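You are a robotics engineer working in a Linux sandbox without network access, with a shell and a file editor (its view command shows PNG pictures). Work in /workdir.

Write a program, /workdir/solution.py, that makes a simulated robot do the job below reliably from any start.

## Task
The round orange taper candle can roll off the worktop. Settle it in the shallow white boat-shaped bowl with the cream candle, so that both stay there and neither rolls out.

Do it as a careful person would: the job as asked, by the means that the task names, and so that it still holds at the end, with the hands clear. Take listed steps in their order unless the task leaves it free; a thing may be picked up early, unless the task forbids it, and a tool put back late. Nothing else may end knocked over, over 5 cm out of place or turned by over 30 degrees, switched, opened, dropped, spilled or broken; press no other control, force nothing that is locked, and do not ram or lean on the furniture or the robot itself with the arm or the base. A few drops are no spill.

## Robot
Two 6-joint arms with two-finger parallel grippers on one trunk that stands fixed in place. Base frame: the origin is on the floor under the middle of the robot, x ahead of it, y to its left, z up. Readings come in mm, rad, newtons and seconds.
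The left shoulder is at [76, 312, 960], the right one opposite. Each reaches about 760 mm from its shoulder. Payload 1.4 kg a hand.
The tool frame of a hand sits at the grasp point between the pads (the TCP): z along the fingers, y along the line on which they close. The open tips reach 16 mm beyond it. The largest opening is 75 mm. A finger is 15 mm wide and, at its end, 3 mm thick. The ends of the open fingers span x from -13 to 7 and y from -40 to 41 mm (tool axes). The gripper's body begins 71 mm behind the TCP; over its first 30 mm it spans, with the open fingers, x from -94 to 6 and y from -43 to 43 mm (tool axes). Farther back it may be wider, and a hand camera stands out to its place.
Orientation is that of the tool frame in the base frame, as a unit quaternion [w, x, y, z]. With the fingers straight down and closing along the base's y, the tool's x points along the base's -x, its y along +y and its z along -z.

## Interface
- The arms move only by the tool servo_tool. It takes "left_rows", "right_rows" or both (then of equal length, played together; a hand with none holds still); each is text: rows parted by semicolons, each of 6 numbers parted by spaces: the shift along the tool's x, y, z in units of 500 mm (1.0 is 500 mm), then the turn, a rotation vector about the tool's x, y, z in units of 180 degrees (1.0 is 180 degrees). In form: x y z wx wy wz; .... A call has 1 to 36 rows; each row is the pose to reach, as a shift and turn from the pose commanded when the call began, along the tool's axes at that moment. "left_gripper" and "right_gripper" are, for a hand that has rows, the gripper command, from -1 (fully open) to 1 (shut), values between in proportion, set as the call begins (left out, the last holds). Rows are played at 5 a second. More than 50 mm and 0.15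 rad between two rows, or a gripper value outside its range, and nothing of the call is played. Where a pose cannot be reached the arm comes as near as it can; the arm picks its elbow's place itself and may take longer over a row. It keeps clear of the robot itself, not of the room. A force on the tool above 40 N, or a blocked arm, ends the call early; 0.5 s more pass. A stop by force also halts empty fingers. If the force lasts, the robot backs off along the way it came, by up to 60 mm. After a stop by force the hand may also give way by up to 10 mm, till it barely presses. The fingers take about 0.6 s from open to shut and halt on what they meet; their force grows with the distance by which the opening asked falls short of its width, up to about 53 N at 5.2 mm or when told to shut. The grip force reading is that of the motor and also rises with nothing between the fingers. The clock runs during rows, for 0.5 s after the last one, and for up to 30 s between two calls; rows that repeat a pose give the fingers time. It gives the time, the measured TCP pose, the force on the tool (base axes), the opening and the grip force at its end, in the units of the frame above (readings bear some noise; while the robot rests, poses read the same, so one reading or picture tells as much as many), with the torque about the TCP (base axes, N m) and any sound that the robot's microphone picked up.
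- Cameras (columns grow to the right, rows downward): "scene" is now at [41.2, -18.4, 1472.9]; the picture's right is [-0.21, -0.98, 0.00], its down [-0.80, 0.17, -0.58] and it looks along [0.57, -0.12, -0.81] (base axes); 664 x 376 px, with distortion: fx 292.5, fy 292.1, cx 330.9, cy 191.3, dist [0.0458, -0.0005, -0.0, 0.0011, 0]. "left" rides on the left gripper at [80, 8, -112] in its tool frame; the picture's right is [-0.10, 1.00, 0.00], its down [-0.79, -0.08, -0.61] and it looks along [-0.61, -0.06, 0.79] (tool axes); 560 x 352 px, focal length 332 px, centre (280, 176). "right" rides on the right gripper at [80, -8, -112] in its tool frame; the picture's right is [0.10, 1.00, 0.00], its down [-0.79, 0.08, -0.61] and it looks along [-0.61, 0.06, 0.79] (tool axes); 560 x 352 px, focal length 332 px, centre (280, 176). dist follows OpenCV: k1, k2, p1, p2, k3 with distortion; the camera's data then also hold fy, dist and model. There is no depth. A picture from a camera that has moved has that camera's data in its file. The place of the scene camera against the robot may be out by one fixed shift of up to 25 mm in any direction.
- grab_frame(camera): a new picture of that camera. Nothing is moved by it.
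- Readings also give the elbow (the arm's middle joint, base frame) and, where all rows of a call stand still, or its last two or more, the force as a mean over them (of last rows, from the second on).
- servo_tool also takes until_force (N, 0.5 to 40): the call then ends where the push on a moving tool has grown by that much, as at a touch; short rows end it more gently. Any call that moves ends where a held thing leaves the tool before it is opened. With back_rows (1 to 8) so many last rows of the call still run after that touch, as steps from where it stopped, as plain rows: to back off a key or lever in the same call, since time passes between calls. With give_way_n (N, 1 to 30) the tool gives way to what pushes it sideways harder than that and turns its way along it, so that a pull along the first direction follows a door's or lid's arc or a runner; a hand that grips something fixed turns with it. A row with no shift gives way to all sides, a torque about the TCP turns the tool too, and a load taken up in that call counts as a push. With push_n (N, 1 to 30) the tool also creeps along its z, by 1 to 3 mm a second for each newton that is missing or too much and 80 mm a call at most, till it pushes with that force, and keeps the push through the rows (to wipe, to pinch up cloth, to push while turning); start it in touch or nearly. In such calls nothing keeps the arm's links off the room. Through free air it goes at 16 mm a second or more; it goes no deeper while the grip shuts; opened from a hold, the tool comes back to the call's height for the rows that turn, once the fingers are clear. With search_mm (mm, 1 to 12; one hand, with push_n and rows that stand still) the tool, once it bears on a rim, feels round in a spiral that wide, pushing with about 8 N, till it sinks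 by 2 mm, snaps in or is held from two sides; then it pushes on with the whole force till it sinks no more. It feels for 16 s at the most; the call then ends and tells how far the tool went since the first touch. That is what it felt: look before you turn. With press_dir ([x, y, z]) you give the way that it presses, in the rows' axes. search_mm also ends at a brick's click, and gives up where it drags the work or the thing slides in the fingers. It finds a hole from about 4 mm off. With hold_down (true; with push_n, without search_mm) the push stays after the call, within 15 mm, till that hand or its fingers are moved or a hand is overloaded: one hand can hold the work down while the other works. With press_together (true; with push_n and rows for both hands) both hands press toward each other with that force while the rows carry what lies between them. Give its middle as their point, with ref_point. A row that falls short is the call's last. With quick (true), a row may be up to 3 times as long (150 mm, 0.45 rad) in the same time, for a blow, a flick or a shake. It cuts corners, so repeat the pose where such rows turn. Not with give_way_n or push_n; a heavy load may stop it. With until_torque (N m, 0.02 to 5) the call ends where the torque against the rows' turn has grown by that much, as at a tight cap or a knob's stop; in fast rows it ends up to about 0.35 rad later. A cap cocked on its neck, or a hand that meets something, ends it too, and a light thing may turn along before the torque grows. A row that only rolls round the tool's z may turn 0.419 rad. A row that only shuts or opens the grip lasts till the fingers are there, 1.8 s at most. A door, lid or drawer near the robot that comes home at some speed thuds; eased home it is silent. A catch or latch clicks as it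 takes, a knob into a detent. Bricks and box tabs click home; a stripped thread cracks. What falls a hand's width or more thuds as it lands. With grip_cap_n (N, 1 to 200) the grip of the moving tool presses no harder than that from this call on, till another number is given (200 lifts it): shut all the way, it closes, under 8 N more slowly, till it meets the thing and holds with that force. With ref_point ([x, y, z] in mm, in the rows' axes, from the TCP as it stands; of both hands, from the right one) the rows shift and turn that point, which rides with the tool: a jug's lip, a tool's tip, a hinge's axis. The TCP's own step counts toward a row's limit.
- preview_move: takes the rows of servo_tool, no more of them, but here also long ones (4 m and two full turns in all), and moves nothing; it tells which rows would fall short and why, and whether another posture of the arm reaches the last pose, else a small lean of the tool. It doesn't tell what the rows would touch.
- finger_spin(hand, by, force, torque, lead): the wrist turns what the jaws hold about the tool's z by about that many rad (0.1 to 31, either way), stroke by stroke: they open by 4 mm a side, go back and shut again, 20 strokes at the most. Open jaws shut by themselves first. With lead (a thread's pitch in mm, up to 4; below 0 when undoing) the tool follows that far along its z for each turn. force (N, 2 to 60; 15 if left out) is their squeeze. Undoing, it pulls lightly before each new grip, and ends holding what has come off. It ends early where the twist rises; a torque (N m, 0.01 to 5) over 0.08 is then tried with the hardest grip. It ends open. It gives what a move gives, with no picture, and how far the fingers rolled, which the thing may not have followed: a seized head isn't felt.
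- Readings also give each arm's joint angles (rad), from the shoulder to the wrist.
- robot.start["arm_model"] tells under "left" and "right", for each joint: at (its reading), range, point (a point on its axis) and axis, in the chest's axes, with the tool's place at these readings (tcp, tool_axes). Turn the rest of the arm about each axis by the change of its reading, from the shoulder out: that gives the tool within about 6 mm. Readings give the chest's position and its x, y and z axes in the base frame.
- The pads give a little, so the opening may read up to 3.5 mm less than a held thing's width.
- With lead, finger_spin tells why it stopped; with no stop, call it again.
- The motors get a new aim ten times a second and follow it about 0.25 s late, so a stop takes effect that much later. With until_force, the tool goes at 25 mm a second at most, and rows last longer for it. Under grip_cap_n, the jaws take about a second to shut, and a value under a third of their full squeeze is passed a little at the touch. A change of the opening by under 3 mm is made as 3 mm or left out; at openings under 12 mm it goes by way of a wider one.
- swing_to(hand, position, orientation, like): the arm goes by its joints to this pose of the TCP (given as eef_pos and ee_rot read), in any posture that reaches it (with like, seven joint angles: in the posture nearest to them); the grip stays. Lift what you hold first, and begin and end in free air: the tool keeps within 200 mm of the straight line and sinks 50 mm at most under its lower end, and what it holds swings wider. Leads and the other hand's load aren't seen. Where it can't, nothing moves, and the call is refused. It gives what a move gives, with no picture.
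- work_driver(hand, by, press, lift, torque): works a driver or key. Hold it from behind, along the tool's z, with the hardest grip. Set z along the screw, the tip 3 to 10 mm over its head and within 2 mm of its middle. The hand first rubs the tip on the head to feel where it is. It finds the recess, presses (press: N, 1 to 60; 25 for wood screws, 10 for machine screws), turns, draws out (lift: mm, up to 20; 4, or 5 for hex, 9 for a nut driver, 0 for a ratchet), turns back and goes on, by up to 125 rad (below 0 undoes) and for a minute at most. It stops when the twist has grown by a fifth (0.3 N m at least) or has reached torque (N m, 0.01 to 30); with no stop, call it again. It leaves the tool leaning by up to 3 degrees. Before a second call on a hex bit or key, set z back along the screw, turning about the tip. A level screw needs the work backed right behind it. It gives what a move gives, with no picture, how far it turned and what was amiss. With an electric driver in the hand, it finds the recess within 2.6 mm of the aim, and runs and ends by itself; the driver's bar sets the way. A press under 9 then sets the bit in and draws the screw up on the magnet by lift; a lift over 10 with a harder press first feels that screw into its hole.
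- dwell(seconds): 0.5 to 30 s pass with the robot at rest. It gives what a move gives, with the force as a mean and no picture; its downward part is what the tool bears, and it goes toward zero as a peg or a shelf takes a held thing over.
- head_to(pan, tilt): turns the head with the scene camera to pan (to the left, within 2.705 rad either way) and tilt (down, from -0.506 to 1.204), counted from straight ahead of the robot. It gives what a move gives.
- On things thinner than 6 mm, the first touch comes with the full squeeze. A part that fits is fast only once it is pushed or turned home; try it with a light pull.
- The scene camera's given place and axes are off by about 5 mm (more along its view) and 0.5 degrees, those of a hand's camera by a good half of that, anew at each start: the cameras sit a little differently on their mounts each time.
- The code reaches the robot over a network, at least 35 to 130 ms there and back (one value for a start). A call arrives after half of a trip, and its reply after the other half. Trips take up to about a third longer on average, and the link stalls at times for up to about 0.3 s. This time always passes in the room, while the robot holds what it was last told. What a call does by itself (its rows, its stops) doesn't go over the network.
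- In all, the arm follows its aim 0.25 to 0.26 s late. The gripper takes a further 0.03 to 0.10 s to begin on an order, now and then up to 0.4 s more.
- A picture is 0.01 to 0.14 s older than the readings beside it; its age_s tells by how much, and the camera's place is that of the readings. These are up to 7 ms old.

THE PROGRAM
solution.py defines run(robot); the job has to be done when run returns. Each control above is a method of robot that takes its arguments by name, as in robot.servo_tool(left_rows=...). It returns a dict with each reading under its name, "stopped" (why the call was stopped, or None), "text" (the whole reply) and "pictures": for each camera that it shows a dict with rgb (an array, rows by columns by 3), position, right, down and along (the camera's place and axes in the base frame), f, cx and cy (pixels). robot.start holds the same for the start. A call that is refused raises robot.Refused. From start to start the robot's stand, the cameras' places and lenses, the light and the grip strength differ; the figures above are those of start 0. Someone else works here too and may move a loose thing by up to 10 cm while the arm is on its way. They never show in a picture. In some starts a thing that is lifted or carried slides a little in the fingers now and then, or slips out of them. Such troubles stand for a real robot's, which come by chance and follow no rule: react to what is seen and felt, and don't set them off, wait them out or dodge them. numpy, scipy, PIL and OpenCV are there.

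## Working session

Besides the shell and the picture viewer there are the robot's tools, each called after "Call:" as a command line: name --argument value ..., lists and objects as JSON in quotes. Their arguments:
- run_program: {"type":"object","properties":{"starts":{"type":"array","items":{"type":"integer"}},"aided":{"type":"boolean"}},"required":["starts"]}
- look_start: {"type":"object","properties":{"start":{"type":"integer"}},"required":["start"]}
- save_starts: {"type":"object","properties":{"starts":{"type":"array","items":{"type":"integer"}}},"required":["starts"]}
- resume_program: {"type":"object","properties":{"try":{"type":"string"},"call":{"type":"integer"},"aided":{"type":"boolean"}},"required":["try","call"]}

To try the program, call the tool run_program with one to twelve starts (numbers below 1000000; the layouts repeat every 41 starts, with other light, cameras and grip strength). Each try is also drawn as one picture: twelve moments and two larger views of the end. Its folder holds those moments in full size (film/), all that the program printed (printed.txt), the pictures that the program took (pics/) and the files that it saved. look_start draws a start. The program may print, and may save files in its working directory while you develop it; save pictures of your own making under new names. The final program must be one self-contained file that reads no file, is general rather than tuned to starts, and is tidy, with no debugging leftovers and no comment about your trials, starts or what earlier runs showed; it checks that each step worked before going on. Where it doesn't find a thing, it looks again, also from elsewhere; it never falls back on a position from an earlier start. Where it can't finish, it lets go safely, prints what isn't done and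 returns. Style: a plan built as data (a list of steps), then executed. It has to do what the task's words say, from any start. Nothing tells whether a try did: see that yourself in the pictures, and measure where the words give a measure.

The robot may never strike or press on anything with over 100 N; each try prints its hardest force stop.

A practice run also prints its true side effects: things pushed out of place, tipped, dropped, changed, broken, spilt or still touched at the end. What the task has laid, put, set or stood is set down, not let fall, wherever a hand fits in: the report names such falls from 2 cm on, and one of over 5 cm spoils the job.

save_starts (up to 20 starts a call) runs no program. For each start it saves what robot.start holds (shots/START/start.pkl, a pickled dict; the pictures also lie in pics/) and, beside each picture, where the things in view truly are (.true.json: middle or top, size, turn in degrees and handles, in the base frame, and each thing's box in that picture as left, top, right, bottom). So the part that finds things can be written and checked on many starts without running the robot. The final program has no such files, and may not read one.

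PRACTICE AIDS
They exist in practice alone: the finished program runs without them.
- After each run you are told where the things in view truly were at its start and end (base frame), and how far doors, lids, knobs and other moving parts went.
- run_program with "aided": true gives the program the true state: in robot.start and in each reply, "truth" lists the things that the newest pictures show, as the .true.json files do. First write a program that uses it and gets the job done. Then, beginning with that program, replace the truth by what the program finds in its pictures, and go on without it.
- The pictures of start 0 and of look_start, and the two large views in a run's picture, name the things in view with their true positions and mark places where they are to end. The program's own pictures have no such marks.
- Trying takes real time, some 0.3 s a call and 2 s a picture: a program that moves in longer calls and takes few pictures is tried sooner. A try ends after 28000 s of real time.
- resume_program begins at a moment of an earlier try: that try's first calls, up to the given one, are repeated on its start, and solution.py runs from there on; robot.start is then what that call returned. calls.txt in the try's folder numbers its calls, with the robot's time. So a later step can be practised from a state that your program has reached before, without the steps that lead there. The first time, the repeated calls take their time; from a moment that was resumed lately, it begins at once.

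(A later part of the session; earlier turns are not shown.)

```bash
cd /workdir/dev && cat p2_see.py
```

```text
# ------------------------------------------------------------------ belief

SIDES, THINGS = ("right", "left"), ("bowl", "candle", "cream", "worktop")
ARM_DOUBT = np.r_[np.array([0.5, 0.6, 0.6, 4, 3.5, 3.5]) * DEG, [5] * 3, [2] * 3, [0.3 * DEG] * 3]
DOUBT = {
    "scene": np.r_[[14] * 3, [0.5 * DEG] * 3],      # the head camera's shift and turn
    "right": ARM_DOUBT,                             # joint offsets, shift, the camera's shift and turn
    "left": ARM_DOUBT,
    "play": np.r_[[0.4] * 3, [0.15 * DEG] * 3],      # what differs from picture to picture
    "height": np.array([30.0]),                     # of the worktop
    "worktop": np.array([30, 30, 5 * DEG]),
    "bowl": np.array([30, 30, 10 * DEG]),
    "cream": np.array([5, 5, 4, 3 * DEG, 3 * DEG]),  # in the bowl's frame
    "candle": np.array([30, 30, 0.5, 10 * DEG, 0.3 * DEG]),  # over the worktop, or in the hand that holds it
}
ENDS = np.cumsum([len(doubt) for doubt in DOUBT.values()])
AT = {name: slice(end - len(doubt), end) for (name, doubt), end in zip(DOUBT.items(), ENDS)}
ARM_DRIFT = np.r_[np.array([0.2, 0.2, 0.2, 0.4, 0.4, 0.4]) * DEG, [1] * 3, [0] * 6]    # after a move of 1 rad
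FREE_CANDLE_DOUBT = np.array([8, 8, 8, 5 * DEG, 5 * DEG])
HELD_CANDLE_DOUBT = np.array([3, 1.5, 3, 1.5 * DEG, 3 * DEG])


class Belief:
    """Mean and covariance of all that is estimated. Methods with x take a stack of states."""

    def __init__(self, start):
        self.chains = {side: Chain(start, side) for side in SIDES}
        self.reading = start
        self.mean = np.zeros(ENDS[-1])
        self.mean[AT["height"]] = USUAL_WORKTOP_HEIGHT
        self.cov = np.diag(np.concatenate(list(DOUBT.values())) ** 2)
        self.known = set()
        self.holder = None

    def __getitem__(self, name):
        return self.mean[AT[name]]

    def reset(self, name, value, doubt):
        self.mean, self.cov = self.mean.copy(), self.cov.copy()
        self.mean[AT[name]] = value
        self.cov[AT[name]] = self.cov[:, AT[name]] = 0
        self.loosen(name, doubt)

    def loosen(self, name, doubt):
        self.cov[AT[name], AT[name]] += np.diag(np.square(doubt))

    def joints(self, side):
        return np.array(self.reading[side + "_joint angles"])[Chain.JOINTS]

    def gap(self, side):
        return self.reading[side + "_finger_gap"]

    def hand(self, side, x=None):
        x = self.mean[None] if x is None else x
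        at, tool = self.chains[side].true_links(self.joints(side)[None], x[:, AT[side]])[:2]
        return at + x[:, AT["play"]][:, :3], turn(x[:, AT["play"]][:, 3:]) @ tool

    def frame(self, thing, x=None):
        """Of the bowl or the worktop."""
        x = self.mean[None] if x is None else x
        values = x[:, AT[thing]]
        return np.c_[values[:, :2], x[:, AT["height"]]], turn(values[:, 2:] * UP)

    def line(self, thing, x=None):
        """Middle and axis of a candle."""
        x = self.mean[None] if x is None else x
        middle, axis = line_of(x[:, AT[thing]])
        if thing == "cream":
            return carried(self.frame("bowl", x), (middle, axis))
        if self.holder:
            return carried(self.hand(self.holder, x), (middle, axis))
        return middle + x[:, AT["height"]] * UP, axis

    def allow_for_nudges(self):
        """Loose things may have shifted since the last look, the candle most easily along its length."""
        self.loosen("bowl", [0.7, 0.7, 0.3 * DEG])
        self.loosen("cream", [0.7, 0.7, 0.4, 0.3 * DEG, 0.2 * DEG])
        self.loosen("candle", [1.5, 0.3, 1.5, 0.3 * DEG, 2.5 * DEG] if self.holder else [2, 2, 0.3, DEG, 0.1 * DEG])
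        slide = np.r_[10 * line_of(self["candle"])[1], 0, 0]
        self.cov[AT["candle"], AT["candle"]] += np.outer(slide, slide)

    def take(self, side):
        """The fingers have shut on the candle, which centres it between them."""
        middle, axis = (part[0] for part in carried(undone(self.hand(side)), self.line("candle")))
        self.holder = side
        self.reset("candle", line_values(middle * [1, 0, 1], unit(axis * [1, 0, 1])), HELD_CANDLE_DOUBT)

    def let_go(self, doubt):
        middle, axis = (part[0] for part in self.line("candle"))
        self.holder = None
        self.reset("candle", line_values(middle - self["height"] * UP, axis), doubt)


# ------------------------------------------------------------------ pictures

class Edges:
    """The edges of one channel of a picture, looked up by place and by the way they rise."""
    SECTORS = 16

    def __init__(self, channel, least, allowed=True):
        gy, gx = (ndimage.gaussian_filter(channel, 0.9, order=order) for order in ((1, 0), (0, 1)))
        size = np.hypot(gx, gy)
        v, u = np.nonzero((size > max(least, 3 * np.percentile(size, 25))) & allowed)
        way = unit(np.c_[gx[v, u], gy[v, u]])
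        ahead, behind = (ndimage.map_coordinates(size, [v + s * way[:, 1], u + s * way[:, 0]], order=1,
                                                 mode="nearest") for s in (1, -1))
        peak = (size[v, u] >= ahead) & (size[v, u] > behind)
        ridge = np.zeros(size.shape, np.uint8)
        ridge[v[peak], u[peak]] = 1
        _, labels, stats, _ = cv2.connectedComponentsWithStats(ridge)
        keep = peak & (stats[labels[v, u], cv2.CC_STAT_AREA] >= 6)
        shift = (ahead - behind)[keep] / (4 * size[v, u] - 2 * ahead - 2 * behind)[keep]
        self.pixels, self.way, self.shape = np.c_[u, v][keep], way[keep], size.shape
        self.places = np.r_[self.pixels + shift[:, None] * self.way, [[1e4, 1e4]]]
        self.tables = {}

    def table(self, signed):
        """For each sector and pixel, the index of the nearest edge that rises that way."""
        if signed not in self.tables:
            table = np.full((self.SECTORS, *self.shape), -1, np.int32)
            for k, angle in enumerate(np.arange(self.SECTORS) * 2 * np.pi / self.SECTORS):
                agree = self.way @ [np.cos(angle), np.sin(angle)]
                chosen = np.flatnonzero((agree if signed else np.abs(agree)) > np.cos(24 * DEG))
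                if len(chosen):
                    free = np.ones(self.shape, np.uint8)
                    free[self.pixels[chosen, 1], self.pixels[chosen, 0]] = 0
                    labels = cv2.distanceTransformWithLabels(free, cv2.DIST_L2, 5, labelType=cv2.DIST_LABEL_PIXEL)[1]
                    table[k] = chosen[labels - 1]
            self.tables[signed] = table
        return self.tables[signed]

    def nearest(self, rows, columns, normals, signed):
        angle = np.arctan2(normals[..., 1], normals[..., 0])
        sector = np.rint(angle * self.SECTORS / (2 * np.pi)).astype(int) % self.SECTORS
        return self.places[self.table(signed)[sector, rows, columns]]


class Picture:
    """One picture, with its edges and with what the robot itself covers."""

    def __init__(self, camera, data, belief):
        self.camera, self.data, self.belief = camera, data, belief
        red, green, blue = np.moveaxis(data["rgb"].astype(np.float32), -1, 0)
        grey = (red + green + blue) / 3
        level = np.percentile(grey, 85)
        soft = [ndimage.gaussian_filter(c, 0.8) for c in (red, green, blue)]
        self.orange = (soft[0] > 1.45 * soft[1] + 4) & (soft[0] > 1.7 * soft[2] + 4) & (soft[1] > 0.85 * soft[2])
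        self.orange = ndimage.binary_opening(self.orange)
        near_orange = ndimage.binary_dilation(self.orange, iterations=3)
        redness = (red - green) / (red + green + 0.15 * level)
        fringe = (ndimage.binary_dilation(ndimage.gaussian_filter(redness, 0.8) > 0.11, iterations=2)
                  & ~ndimage.binary_erosion(self.orange, iterations=3, border_value=1))
        leafy = ndimage.binary_opening((soft[1] > 1.08 * soft[0] + 1) & (soft[1] > 1.2 * soft[2] + 1))
        plain = ~near_orange & ~ndimage.binary_dilation(leafy, iterations=3)
        light = Edges(grey / level, 0.012, plain)
        self.edges = {"bowl": light, "worktop": light,
                      "candle": Edges(redness, 0.018, fringe),
                      "cream": Edges((0.5 * (red + green) - blue) / level, 0.008, plain)}
        self.shape = grey.shape
        self.covered = self.robot_mask()
        self.hidden = {thing: self.covered | (near_orange & (thing != "candle")) for thing in self.edges}

    def eye(self, x):
        """The camera's frame under each state."""
        position = np.array(self.data["position"], float)
        rot = np.array([self.data[key] for key in ("right", "down", "along")], float).T
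        if self.camera == "scene":
            errors = x[:, AT["scene"]] + 0.3 * x[:, AT["play"]]
            return position + errors[:, :3], turn(errors[:, 3:]) @ rot
        q = self.belief.joints(self.camera)
        read_at, read_rot = (part[0] for part in self.belief.chains[self.camera].links(q[None])[:2])
        at, tool = self.belief.hand(self.camera, x)
        mount = x[:, AT[self.camera]][:, 9:]
        return (at + rotate(tool, (position - read_at) @ read_rot + mount[:, :3]),
                tool @ turn(mount[:, 3:]) @ read_rot.T @ rot)

    def project(self, eye, points):
        """Pixels and depths."""
        local = into(eye, points)
        depth = local[..., 2]
        a, b = (np.clip(local[..., k] / np.maximum(depth, 10), -3, 3) for k in (0, 1))
        if "dist" in self.data:
            k1, k2, p1, p2, k3 = self.data["dist"]
            r = a * a + b * b
            gain = 1 + r * (k1 + r * (k2 + r * k3))
            a, b = a * gain + 2 * p1 * a * b + p2 * (r + 2 * a * a), b * gain + p1 * (r + 2 * b * b) + 2 * p2 * a * b
        f = self.data["f"]
        return np.stack([f * a + self.data["cx"], self.data.get("fy", f) * b + self.data["cy"]], -1), depth

    def on_level(self, pixels, height):
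        """Where the rays of these pixels meet a level plane."""
        f = self.data["f"]
        matrix = np.array([[f, 0, self.data["cx"]], [0, self.data.get("fy", f), self.data["cy"]], [0, 0, 1]])
        flat = cv2.undistortPoints(pixels[:, None].astype(float), matrix, np.array(self.data.get("dist", [0.0] * 5)))
        origin, rot = (part[0] for part in self.eye(self.belief.mean[None]))
        rays = np.c_[flat[:, 0], np.ones(len(flat))] @ rot.T
        return origin + rays * ((height - origin[2]) / np.minimum(rays[:, 2], -0.05))[:, None]

    def robot_mask(self):
        mask = np.zeros(self.shape, np.uint8)
        eye = self.eye(self.belief.mean[None])
        ring = direction(np.linspace(0, 2 * np.pi, 10), np.zeros(10))[:, :2]
        for side, chain in self.belief.chains.items():
            at, tool, joints, _ = chain.true_links(self.belief.joints(side)[None], self.belief[side])
            own = side == self.camera
            groups = [(out_of((at, tool), spheres[:, :3]), spheres[:, 3] + (0.5 if own else 12))
                      for name, spheres in hand_parts(self.belief.gap(side)).items()
                      if not (own and name in ("wrist", "camera"))]
            groups += [(joints[:, k:k + 2], np.full(2, 58)) for k in (1, 2) if not own]
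            for centres, radii in groups:
                pixels, depth = (part[0] for part in self.project(eye, centres))
                if depth.min() > 30:
                    blob = pixels[:, None] + (self.data["f"] * radii / depth)[:, None, None] * ring
                    cv2.fillConvexPoly(mask, cv2.convexHull(np.rint(blob).astype(np.int32).reshape(-1, 2)), 1)
        return mask > 0


class Outline:
    """Marks along the outline that a thing shows in a picture, under any state."""
    RINGS = np.array([(x, r * np.cos(a), r * np.sin(a)) for x, r in CANDLE_PROFILE
                      for a in np.linspace(0, 2 * np.pi, 32, endpoint=False)])

    def __init__(self, picture, thing, x, cull=True):
        self.picture, self.thing = picture, thing
        eye = picture.eye(x[None])
        if thing == "bowl":
            angle = np.linspace(0, 2 * np.pi, 80, endpoint=False)
            self.marks, ahead = rim_points(angle), rim_points(angle + 0.01)
        elif thing == "worktop":
            steps = np.arange(15, 560, 20.0)[:, None]
            self.marks = np.r_[steps * [1, 0, 0], steps * [0, 1, 0] - WORKTOP_THICKNESS * UP]
            ahead = self.marks + np.repeat([[1, 0, 0], [0, -1, 0]], len(steps), 0)
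        else:
            self.marks, ahead = self.candle_marks(x, eye)
        self.ahead = self.marks + unit(ahead - self.marks)
        if cull and thing != "bowl" and "bowl" in picture.belief.known:
            shown = ~self.behind_bowl(out_of(self.frame(x[None], eye), self.marks)[0], x, eye[0][0])
            self.marks, self.ahead = self.marks[shown], self.ahead[shown]

    def frame(self, x, eye):
        belief = self.picture.belief
        if self.thing in ("bowl", "worktop"):
            return belief.frame(self.thing, x)
        middle, axis = belief.line(self.thing, x)
        across = unit(np.cross(axis, middle - eye[0]))
        return middle, np.stack([axis, across, np.cross(axis, across)], -1)

    def candle_marks(self, x, eye, count=64):
        """Marks round the silhouette, closer together at its ends."""
        rays = self.RINGS - into(self.frame(x[None], eye), eye[0])[0]
        along = unit((unit(rays[0]) + unit(rays[-1])) * [1, 0, 1])
        flat = np.c_[rays @ np.cross([0, 1, 0], along), rays[:, 1]] / np.maximum(rays @ along, 1)[:, None]
        hull = cv2.convexHull(1000 * flat.astype(np.float32), clockwise=True, returnPoints=False)[:, 0]
        corners = self.RINGS[np.r_[hull, hull[0]]]
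        sides = np.diff(corners, axis=0)
        lengths = np.r_[0, np.cumsum(np.linalg.norm(sides * [1, 3, 3], axis=1))]
        at = np.linspace(0, lengths[-1], count, endpoint=False)
        marks = np.stack([np.interp(at, lengths, column) for column in corners.T], 1)
        return marks, marks + sides[np.minimum(np.searchsorted(lengths, at, "right"), len(sides)) - 1]

    def behind_bowl(self, points, x, origin):
        rays = points[:, None] + unit(origin - points)[:, None] * np.arange(6, 420, 3.0)[:, None]
        local = into(tuple(part[0] for part in self.picture.belief.frame("bowl", x[None])), rays)
        share, wall, rim = bowl_section(local)
        inside, low = (share < 1) & (local[..., 2] > wall), local[..., 2] < rim + 2
        return ((inside[:, 1:] != inside[:, :-1]) & low[:, 1:]).any(1)

    def pixels(self, x):
        """For each state and mark: its pixel, the outline's normal there, and its depth."""
        eye = self.picture.eye(x)
        frame = self.frame(x, eye)
        pixels, depth = self.picture.project(eye, out_of(frame, self.marks))
        along = unit(self.picture.project(eye, out_of(frame, self.ahead))[0] - pixels)
        return pixels, np.stack([along[..., 1], -along[..., 0]], -1), depth

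    def compare(self, x):
        """For each state and mark: its offset from the nearest like edge, its normal and depth,
        and whether it is in view."""
        pixels, normals, depth = self.pixels(x)
        height, width = self.picture.shape
        columns, rows = np.moveaxis(np.rint(pixels).astype(int), -1, 0)
        shown = (depth > 30) & (columns > 2) & (rows > 2) & (columns < width - 3) & (rows < height - 3)
        columns, rows = np.clip(columns, 0, width - 1), np.clip(rows, 0, height - 1)
        edges = self.picture.edges[self.thing].nearest(rows, columns, normals, self.thing != "bowl")
        return pixels - edges, normals, depth, shown & ~self.picture.hidden[self.thing][rows, columns]

    def misfit(self, x, reach):
        offsets, _, depth, shown = self.compare(x)
        reach = np.hypot(reach, 1.5 * self.picture.data["f"] / np.maximum(depth, 30))
        return np.where(shown, np.minimum(np.linalg.norm(offsets, axis=-1) / reach, 1), 0.75).sum(1)

    def support(self, x):
        """How many marks are in view, and the share of them that lie on an edge."""
        offsets, _, depth, shown = (part[0] for part in self.compare(x[None]))
        near = np.linalg.norm(offsets, axis=-1) < np.hypot(1.5, 1.2 * self.picture.data["f"] / np.maximum(depth, 30))
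        return int(shown.sum()), (near & shown).sum() / max(1, shown.sum())


def effect_on(outlines, x):
    """How each value of the state moves each mark along its normal."""
    steps = np.concatenate(list(DOUBT.values())) * 1e-3
    columns = []
    for outline in outlines:
        pixels, normals, _ = outline.pixels(np.r_[x[None], x + np.diag(steps)])
        columns.append(((pixels[1:] - pixels[0]) * normals[0]).sum(-1) / steps[:, None])
    return np.concatenate(columns, 1).T


def match(picture, things):
    """The belief's mean and covariance after this picture; the belief itself is left as it is."""
    prior, cov = picture.belief.mean, picture.belief.cov
    outlines = [Outline(picture, thing, prior) for thing in things]
    root = np.linalg.cholesky(cov)
    shown = np.concatenate([outline.compare(prior[None])[3][0] for outline in outlines])
    if not shown.any():
        return prior, cov
    _, sizes, ways = np.linalg.svd(effect_on(outlines, prior)[shown] @ root / np.sqrt(shown.sum()), full_matrices=False)
    basis = ways[:max(1, (sizes > 0.5).sum())] @ root.T
    crowd = np.r_[np.zeros((1, len(basis))), RNG.normal(size=(int(np.clip(600 * sizes[0], 500, 12000)), len(basis)))]
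    reach = np.clip(0.4 * sizes[0], 3, 7)
    best, _ = evolve(lambda z: sum(outline.misfit(prior + z @ basis, reach) for outline in outlines)
                     + 0.25 * (z * z).sum(1), crowd, 0.3, 10 if sizes[0] < 5 else 20)
    x = prior + best @ basis
    for reach in (5, 4, 3, 3, 2.5, 2.5, 2.5):
        outlines = [Outline(picture, thing, x) for thing in things]
        offsets, normals, depth, shown = (np.concatenate(parts, 1)[0]
                                          for parts in zip(*(outline.compare(x[None]) for outline in outlines)))
        per_mm = picture.data["f"] / np.maximum(depth, 30)
        trust = shown * np.maximum(0, 1 - (offsets ** 2).sum(1) / (reach ** 2 + (1.5 * per_mm) ** 2))
        weight = trust / np.hypot(2.0 if picture.camera == "scene" else 1.3, 1.3 * per_mm)
        effect = effect_on(outlines, x) * weight[:, None]
        gain = np.linalg.solve(effect @ cov @ effect.T + np.eye(len(weight)), effect @ cov).T
        x = prior + gain @ (effect @ (x - prior) - weight * (offsets * normals).sum(1))
    cov = cov - gain @ effect @ cov
    return x, (cov + cov.T) / 2


def leaning_in_bowl(feet):
    """Candles that rest in the bowl, in its frame, from rows of: the foot's x and y, and the azimuth."""
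    foot = np.c_[feet[:, :2], bowl_section(feet)[1] + BOWL_WALL + 10]
    level = direction(feet[:, 2], 0 * feet[:, 2])
    spans = np.arange(60, 232, 4.0)
    share, wall, _ = bowl_section(foot[:, None] + spans[:, None] * level[:, None])
    rise = wall + 11 - foot[:, 2:]
    touches = (share < 1.03) & (np.hypot(spans, rise) < 245)
    axis = direction(feet[:, 2], np.where(touches, np.arctan2(rise, spans), -1).max(1))
    return line_values(foot + 120 * axis, axis)


def guesses(picture, thing):
    """Ways to search a whole picture for a thing. Each: a crowd of parameters, their spread,
    the map from them to the thing's values, and the doubt about what is found."""
    belief = picture.belief
    feet = grid(np.arange(-110, 111, 10), np.arange(-70, 71, 10), np.arange(0, 360, 6) * DEG)
    feet = feet[bowl_section(feet)[0] < 0.8]
    if thing == "worktop":
        crowd = grid(np.arange(200, 700, 14), np.arange(-750, 100, 14), np.arange(-30, 31, 3) * DEG)
        corners = np.c_[crowd[:, :2], np.full(len(crowd), belief["height"])], turn(crowd[:, 2:] * UP)
        bowl = into(corners, belief.frame("bowl")[0])[:, 0]
        return [(crowd[(bowl[:, :2] > 90).all(1)], [8, 8, 2 * DEG], lambda v: v, DOUBT[thing])]
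    if thing == "bowl":
        crowd = grid(np.arange(350, 900, 11), np.arange(-550, 550, 11), np.arange(0, 180, 15) * DEG)
        return [(crowd, [8, 8, 8 * DEG], lambda v: v, DOUBT[thing])]
    if thing == "cream":
        return [(feet, [6, 6, 4 * DEG], leaning_in_bowl, DOUBT[thing])]
    if belief.holder:
        spread = np.array([25, 1, 25, 1.5 * DEG, 15 * DEG])
        return [(belief[thing] + RNG.normal(size=(8000, 5)) * spread, spread / 4, lambda v: v, spread / 3)]
    rows, columns = np.nonzero(picture.orange)
    if len(rows) < 20:
        return []
    chosen = RNG.integers(0, len(rows), 15000)
    spots = picture.on_level(np.c_[columns, rows][chosen], belief["height"][0] + LYING_HEIGHT)
    azimuth = RNG.uniform(-np.pi, np.pi, len(spots))
    lying = np.c_[spots[:, :2], azimuth]
    ways = [(lying, [8, 8, 4 * DEG],
             lambda v: np.c_[v[:, :2], np.full(len(v), LYING_HEIGHT), v[:, 2], np.full(len(v), LYING_SLOPE)],
             DOUBT[thing])]
    if "bowl" in belief.known:
        def in_bowl(v):
            values = leaning_in_bowl(v) + np.abs(v[:, 3:]) * [0, 0, 1, 0, 0]
            values[:, :3] = out_of(belief.frame("bowl"), values[:, :3])[0] - belief["height"] * UP
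            return values + [0, 0, 0, belief["bowl"][2], 0]
        ways.append((np.c_[feet, RNG.uniform(0, 20, len(feet))], [6, 6, 4 * DEG, 3], in_bowl, FREE_CANDLE_DOUBT))
    return ways


def candidates(picture, thing):
    """Search the whole picture for a thing; gives its likeliest values, each with its doubt."""
    mean = picture.belief.mean
    found = []
    for crowd, spread, to_values, doubt in guesses(picture, thing):
        def states(parameters):
            x = np.tile(mean, (len(parameters), 1))
            x[:, AT[thing]] = to_values(parameters)
            return x

        def misfits(outline, reach):
            return lambda parameters: outline.misfit(states(parameters), reach)

        rough = misfits(Outline(picture, thing, states(crowd[len(crowd) // 2][None])[0], cull=False), 5)
        ranked = crowd[np.argsort(np.concatenate([rough(part) for part in np.array_split(crowd, 20)]))]
        for _ in range(8):
            near = (np.abs(ranked - ranked[0]) < 3 * np.array(spread)).all(1)
            fine = misfits(Outline(picture, thing, states(ranked[:1])[0], cull=False), 3)
            best, misfit = evolve(fine, ranked[near][:100], np.array(spread), 6)
            found.append((misfit, to_values(best[None])[0], doubt))
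            ranked = ranked[~near]
            if not len(ranked):
                break
    return [entry[1:] for entry in sorted(found, key=lambda entry: entry[0])[:4]]


ENOUGH_MARKS = 14
SUPPORT_TO_KEEP, SUPPORT_TO_FIND, SUPPORT_BEYOND_DOUBT = 0.55, 0.75, 0.85


def locate(picture, thing, count_now, share_now):
    """Search the picture for a thing anew; the best find goes into the belief if it beats the present fit."""
    belief = picture.belief
    before = belief.mean, belief.cov
    best, most = before, 1.25 * count_now * share_now ** 3
    for values, doubt in candidates(picture, thing):
        belief.reset(thing, values, doubt)
        x, cov = match(picture, [thing])
        belief.mean, belief.cov = before
        count, share = Outline(picture, thing, x).support(x)
        if count >= 2 * ENOUGH_MARKS and share >= max(SUPPORT_TO_FIND, share_now) and count * share ** 3 > most:
            best, most = (x, cov), count * share ** 3
    belief.mean, belief.cov = best
    return best is not before


def absorb(picture):
    """Update the belief with a picture; a thing that is not where it was is searched for.
    Gives the things that the picture confirms."""
    belief = picture.belief
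    belief.reset("play", 0, DOUBT["play"])
    seen, support = [thing for thing in THINGS if thing in belief.known], {}
    while seen:
        x, cov = match(picture, seen)
        support.update({thing: Outline(picture, thing, x).support(x) for thing in seen})
        fitting = [thing for thing in seen if support[thing][0] >= ENOUGH_MARKS and support[thing][1] >= SUPPORT_TO_KEEP]
        if fitting == seen:
            belief.mean, belief.cov = x, cov
            break
        seen = fitting
    seen = set(seen)
    for thing in THINGS:
        count, share = support.get(thing, (0, 0))
        if thing in seen and share >= SUPPORT_BEYOND_DOUBT or thing == "worktop" and thing in belief.known:
            continue
        may_search = thing == "candle" or picture.camera == "scene" and (thing == "bowl" or "bowl" in seen)
        if may_search and locate(picture, thing, count, share):
            belief.known.add(thing)
            seen.add(thing)
    return seen
```

```bash
cd /workdir/dev && cat p3_plan.py
```

```text
# ------------------------------------------------------------------ planning

APPROACH_GAP, RELEASE_GAP = 42.0, 32.0      # finger openings
HOVER = 60.0                                # back along the fingers, before and after a grip
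BITE = 6.5                                  # of the fingertips, past the candle's axis
HAND_ROOM, CANDLE_ROOM = 18.0, 2.5          # clearances wished for in the bowl
RELEASE_HEIGHT = 54.0                       # of the candle's middle in the bowl, just above where it rests
BALANCE_POINT = -15.0                       # along the candle
EDGE_MARGIN = 75.0                          # from a candle that is laid down to the worktop's edge
TOLERABLE = 12.0                            # the cost, in mm of clearance missed, up to which a pose will do

# A grip: place along the candle, and pitch of the fingers against it. The camera is on the wick's side
# or, flipped, on the foot's. A lay: middle, azimuth and slope of the candle, and the hand's roll about it.
GRIP_LOW, GRIP_HIGH = np.array([-85, 8 * DEG]), np.array([60, 40 * DEG])
GRIP_SPREAD, LAY_SPREAD = np.array([10, 3 * DEG]), np.array([5, 5, 2, 4 * DEG, 2 * DEG, 5 * DEG])
LAY_LIMIT = np.array([np.inf] * 4 + [20 * DEG, 60 * DEG])
LYING_ROLL = 12 * DEG


def hold_for(grips, flip):
    """The candle's values in the tool frame under these grips."""
    along, pitch = grips.T
    axis = flip * direction(0 * pitch, -pitch)
    middle = FINGER_CORNER + BITE * direction(0 * pitch, -pitch - np.pi / 2) - along[:, None] * axis
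    return line_values(middle, axis)


def tool_for(line, roll, hold):
    """The tool poses that bring the held candle to these lines."""
    values = line_values(*line)
    rot = (euler("ZYX", values[..., 3], -values[..., 4], roll)
           @ inverse(euler("ZYX", hold[..., 3], -hold[..., 4], np.pi)))
    return line[0] - rotate(rot, hold[..., :3]), rot


def between(low, high, count):
    return RNG.uniform(low, high, (count, len(low)))


def around(centre, spread, count):
    return centre + RNG.normal(size=(count, len(centre))) * spread * np.linspace(0, 2, count)[:, None]


def stretch(q):
    """The cost of an arm that is nearly straight."""
    return 15 * short(q[:, 2], 0.75) + 60 * short(q[:, 2], 0.6)


def least(clearances, *ignored):
    return np.min([value for name, value in clearances.items() if name not in ignored], 0)


class Planner:
    """Searches poses and routes for reach and clearance, in the room as the belief has it."""

    def __init__(self, belief):
        self.belief, self.bowl_distance = belief, BowlField()
        self.mounts = {}
        for side in SIDES:
            data, tool = belief.reading["pictures"][side], belief.hand(side)
            self.mounts[side] = (into(tool, np.array([data["position"]]))[0, 0],
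                                 tool[1][0].T @ np.array([data[key] for key in ("right", "down", "along")]).T)
        self.head = np.array(belief.reading["pictures"]["scene"]["position"])

    def links(self, side, q):
        return self.belief.chains[side].true_links(np.atleast_2d(q), self.belief[side])

    def solve(self, side, at, tool, seed=None):
        return self.belief.chains[side].solve(at, tool, self.belief[side], seed)

    def arm(self, side, q, gap, every=1):
        """Centres and radii of spheres round the hand and forearm; the small ones may be thinned out."""
        at, tool, joints, _ = self.links(side, q)
        hand = np.concatenate(list(hand_parts(gap).values()))
        hand = hand[(np.arange(len(hand)) % every == 0) | (hand[:, 3] > 20) | (hand[:, 2] == FINGER[0][0])]
        forearm = np.linspace(joints[:, 2], joints[:, 3], 4, axis=1)
        return (np.concatenate([out_of((at, tool), hand[:, :3]), forearm, joints[:, 4:5]], 1),
                np.r_[hand[:, 3], [44] * 5])

    def clearances(self, side, centres, radii):
        """By obstacle, the least clearance of each set of spheres. Whatever stands farther back on the
        worktop than the bowl's middle is not looked at, and is avoided as a whole."""
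        belief = self.belief
        worktop, bowl = belief.frame("worktop"), belief.frame("bowl")
        x, y, z = np.moveaxis(into(worktop, centres), -1, 0)
        in_bowl = into(bowl, centres)
        beside_bowl = (np.linalg.norm(in_bowl[..., :2] / BOWL_RADII, axis=-1) - 1) * BOWL_RADII[1]
        other = SIDES[side == "right"]
        at, tool, joints, _ = (part[0] for part in self.links(other, belief.joints(other)))
        distances = {
            "worktop": corner_distance(-x, z),
            "cabinet": corner_distance(-x, y),
            "back": corner_distance(into(worktop, bowl[0])[0, 0, 0] + 45 - x, 15 - beside_bowl),
            "bowl": self.bowl_distance(in_bowl) - BOWL_WALL / 2,
            "other forearm": rod_distance(centres, joints[2], joints[3], [55]),
            "other hand": rod_distance(centres, joints[3], at, [60, 75, 45]),
            "other camera": rod_distance(centres, joints[5], at + tool @ self.mounts[other][0], [40])}
        for thing in belief.known & ({"cream"} if belief.holder else {"cream", "candle"}):
            distances[thing] = rod_distance(centres, *candle_spine(*belief.line(thing))[0, [0, -1]], CANDLE_R)
        return {name: (distance - radii).min(-1) for name, distance in distances.items()}

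    def clear_above(self, side, centres, radii, rises):
        """The clearances of spheres that also have to pass through these heights above."""
        return self.clearances(side, np.concatenate([centres + rise * UP for rise in rises], 1),
                               np.tile(radii, len(rises)))

    # Costs are in mm of clearance missed.

    def rate_lying(self, side, line, roll, hold):
        """Joints and cost of the hand at a candle on the worktop."""
        at, tool = tool_for(line, roll, hold)
        q, miss = self.solve(side, at, tool)
        miss_above = self.solve(side, at - HOVER * tool[..., 2], tool, q)[1]
        centres, radii = self.arm(side, q, APPROACH_GAP, 3)
        room = self.clearances(side, centres, radii)
        return q, (2 * miss + 0.5 * miss_above + stretch(q) + 3 * short(room["worktop"], 1.5)
                   + short(least(room, "worktop", "candle", "back"), 22) + 0.2 * short(room["back"], 0))

    def rate_in_bowl(self, side, lays, hold):
        """Joints and cost of the hand that holds the candle at these lays in the bowl's frame."""
        line = carried(self.belief.frame("bowl"), line_of(lays))
        q, miss = self.solve(side, *tool_for(line, lays[:, 5], hold))
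        room = least(self.clear_above(side, *self.arm(side, q, RELEASE_GAP), (0, 20)), "candle")
        return q, 2 * miss + stretch(q) + short(room, HAND_ROOM) + self.rate_lay(side, lays)

    def rate_lay(self, side, lays):
        spine = candle_spine(*line_of(lays))
        share, wall, rim = bowl_section(spine)
        outside = (short(spine[..., 2], wall) + short(rim - 10, spine[..., 2]) + 100 * short(0.95, share)).max(1)
        room = self.clear_above(side, out_of(self.belief.frame("bowl"), spine), CANDLE_R, (0, 15, 30, 45, 60))
        return (3 * short(np.minimum(room["bowl"], room["cream"]), CANDLE_ROOM) + 3 * outside
                + 0.1 * lays[:, 2] - 0.1 * RELEASE_HEIGHT + 0.7 * short(RELEASE_HEIGHT, lays[:, 2]))

    def fitting_lays(self, side, count):
        lays = between([-40, -45, 35, -np.pi, -12 * DEG, -50 * DEG], [40, 45, 66, np.pi, 12 * DEG, 50 * DEG], 5 * count)
        return lays[np.argsort(self.rate_lay(side, lays))[:count]]

    def plan_bowl(self, side, from_where_it_lies):
        """The best hold and lay for setting the candle into the bowl, and their cost."""
        line = self.belief.line("candle")
        low, high = np.r_[-LAY_LIMIT, GRIP_LOW, -LYING_ROLL], np.r_[LAY_LIMIT, GRIP_HIGH, LYING_ROLL]
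        spread = np.r_[LAY_SPREAD, GRIP_SPREAD, 3 * DEG]

        def search(flip, crowd, rounds):
            def cost(v):
                hold = hold_for(v[:, 6:8], flip)
                total = self.rate_in_bowl(side, v[:, :6], hold)[1] + 0.02 * np.abs(v[:, 6] - BALANCE_POINT)
                return total + (self.rate_lying(side, line, v[:, 8], hold)[1] if from_where_it_lies else 0)
            best, value = evolve(cost, crowd, spread, rounds, low, high)
            return value, flip, best

        lays = self.fitting_lays(side, 2400)
        crowd = np.c_[lays, between(low[6:], high[6:], len(lays))]
        forward = carried(self.belief.frame("bowl"), line_of(lays))[1] @ [1, 0.4, 0] < 0
        families = [search(flip, crowd[(forward == (flip > 0)) & (np.abs(crowd[:, 6] - along) < 24)], 7)
                    for flip in (1, -1) for along in (-60, -12, 36)]
        value, flip, best = min((search(flip, around(best, spread, 200), 18)
                                 for _, flip, best in sorted(families, key=lambda result: result[0])[:3]),
                                key=lambda result: result[0])
        return hold_for(best[None, 6:8], flip)[0], best[:6], value

    def goal_in_bowl(self, side, lay):
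        """For the candle as it is held now: the joints, the lay and its cost, beginning near the given lay."""
        hold = self.belief["candle"]

        def cost(v):
            return self.rate_in_bowl(side, v, hold)[1] + 0.05 * np.abs((v - lay) / LAY_SPREAD).sum(1)
        best, value = evolve(cost, around(lay, LAY_SPREAD, 300), LAY_SPREAD / 2, 10, -LAY_LIMIT, LAY_LIMIT)
        return self.rate_in_bowl(side, best[None], hold)[0][0], best, value

    def goal_lying(self, side, line, hold):
        """The joints for a hold at a candle on the worktop, and their cost."""
        rolls = np.linspace(-LYING_ROLL, LYING_ROLL, 25)
        q, cost = self.rate_lying(side, line, rolls, hold)
        best = np.argmin(cost + 5 * np.abs(rolls))
        return q[best], cost[best]

    def lying_line(self, spots):
        """From rows of place and azimuth in the worktop's frame."""
        values = np.c_[spots[:, :2], np.full(len(spots), LYING_HEIGHT), spots[:, 2], np.full(len(spots), LYING_SLOPE)]
        return carried(self.belief.frame("worktop"), line_of(values))

    def plan_spot(self, uses):
        """A safe spot on the worktop, near the candle, that suits each use (side, hold); and its cost."""
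        here = into(self.belief.frame("worktop"), self.belief.line("candle")[0])[0, 0, :2]

        def cost(v):
            line = self.lying_line(v)
            room = least(self.clear_above("right", candle_spine(*line), CANDLE_R, (0, 45, 90)), "worktop", "candle",
                         "other hand", "other camera", "other forearm")
            total = short(room, 30) + 100 * short(np.abs(np.cos(v[:, 2])), 0.93) + 0.01 * np.hypot(*(v[:, :2] - here).T)
            for side, hold in uses:
                q, misfit = self.rate_lying(side, line, 0 * total, hold)
                total = total + misfit + 10 * short(q[:, 2], 1.0)
            return total
        low, high = np.array([EDGE_MARGIN, 100, -2 * np.pi]), np.array([250, 800, 2 * np.pi])
        return evolve(cost, between(low, high, 2500), np.array([8, 8, 4 * DEG]), 12, low, high)

    def plan_shift(self, side, spot):
        """The best hold for bringing the candle from where it is to a spot on the worktop, and its cost."""
        lines = self.belief.line("candle"), self.lying_line(spot[None])
        low, high = np.r_[GRIP_LOW, -LYING_ROLL, -LYING_ROLL], np.r_[GRIP_HIGH + [30, 0], LYING_ROLL, LYING_ROLL]
        results = []
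        for flip in (1, -1):
            def cost(v):
                hold = hold_for(v[:, :2], flip)
                return (sum(self.rate_lying(side, line, roll, hold)[1] for line, roll in zip(lines, v[:, 2:].T))
                        + 0.03 * np.abs(v[:, 0] - BALANCE_POINT))
            best, value = evolve(cost, between(low, high, 600), np.r_[GRIP_SPREAD, 3 * DEG, 3 * DEG], 8, low, high)
            results.append((hold_for(best[None, :2], flip)[0], value))
        return min(results, key=lambda result: result[1])

    def plan_view(self, side, target, unlike=()):
        """Joints from which the hand's camera has the target in the part of its picture that the fingers
        leave free, from above, without hiding it from the head."""
        chain, now = self.belief.chains[side], self.belief.joints(side)
        sight = rotate(self.mounts[side][1], unit(np.array([0, -0.27, 1])))

        def cost(q):
            at, tool = self.links(side, q)[:2]
            ray = target - at - rotate(tool, self.mounts[side][0])
            centres, radii = self.arm(side, q, FULL_OPENING, 6)
            hiding = (rod_distance(centres, self.head, target, [0, 130]) - radii).min(1)
            return (300 * np.linalg.norm(unit(ray) - rotate(tool, sight), axis=1)
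                    + 0.15 * np.abs(np.linalg.norm(ray, axis=1) - 360) + 100 * short(-unit(ray)[:, 2], 0.65)
                    + 2 * short(least(self.clearances(side, centres, radii)), 70) + 0.3 * short(hiding, 0)
                    + 3 * np.abs(q - now).sum(1) + sum(40 * short(np.abs(q - old).max(1), 1.0) for old in unlike))
        low, high = np.maximum(chain.low, [-0.3, -0.6, 0, -0.5, 0.6, -1.7]), np.minimum(chain.high, [1.3, 1, 2.3, 2, 2.5, 1.7])
        return evolve(cost, between(low, high, 3000), np.full(6, 0.1), 16, low, high)[0]

    def room_along(self, side, paths, gap):
        """The clearance of the arm and of what it holds, at each point of a stack of joint paths."""
        q = paths.reshape(-1, 6)
        centres, radii = self.arm(side, q, gap, 6)
        if self.belief.holder == side:
            spine = candle_spine(*carried(self.links(side, q)[:2], line_of(self.belief["candle"])))
            centres, radii = np.concatenate([centres, spine[:, ::-2], spine[:, :1]], 1), np.r_[radii, CANDLE_R[::-2], 10]
        return least(self.clearances(side, centres, radii)).reshape(paths.shape[:-1])

    def plan_step_back(self, side, distance):
        """Joints a short way back along the fingers, or as near to that way as is clear."""
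        start = self.belief.joints(side)
        at, tool = self.links(side, start)[:2]
        leans = np.r_[np.zeros((1, 3)), between([-0.4, -0.4, 0], [0.4, 0.4, 1.2], 150)]
        q, miss = self.solve(side, at + distance * unit(leans - tool[0, :, 2]), np.tile(tool, (len(leans), 1, 1)), start)
        room = self.room_along(side, np.linspace(np.tile(start, (len(q), 1)), q, 6, axis=1), self.belief.gap(side))
        return q[np.argmin((short(room, 20) ** 2).mean(1) / 10 + 0.2 * miss + np.linalg.norm(leans, axis=1))]

    def plan_route(self, side, goal, gap, margin):
        """Joint waypoints to the goal that keep the margin where they can, or None if there is no way."""
        chain, start = self.belief.chains[side], self.belief.joints(side)

        def paths(vias, count=7):
            corners = [np.tile(start, (len(vias), 1)), vias[:, :6], vias[:, 6:], np.tile(goal, (len(vias), 1))]
            return np.concatenate([np.linspace(a, b, count, endpoint=False, axis=1)
                                   for a, b in zip(corners, corners[1:])] + [corners[-1][:, None]], 1)

        def cost(vias):
            path = paths(vias)
            steps = np.linalg.norm(np.diff(path, axis=1) * [500, 500, 400, 220, 200, 120], axis=2)
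            tight = (short(self.room_along(side, path, gap), margin) / margin) ** 3
            return (steps * (1 + 6 * (tight[:, 1:] + tight[:, :-1])) + steps ** 2 / 200).sum(1)

        best = np.r_[(2 * start + goal) / 3, (start + 2 * goal) / 3]
        room = self.room_along(side, paths(best[None], 14), gap)[0]
        needed = min(room[0], room[-1], 0.5 * margin)
        if room.min() < margin:
            ends = np.tile([start, goal], (60, 1))
            at, tool = self.links(side, ends)[:2]
            raised = self.solve(side, at + between([-50, -20, 0], [10, 20, 130], len(at)), tool, ends)[0]
            crowd = np.r_[best[None], raised.reshape(-1, 12)]
            best = evolve(cost, crowd, np.full(12, 0.06), 12, np.tile(chain.low, 2), np.tile(chain.high, 2))[0]
            room = self.room_along(side, paths(best[None], 14), gap)[0]
        return paths(best[None], 30)[0] if room.min() > needed - 3 else None
```

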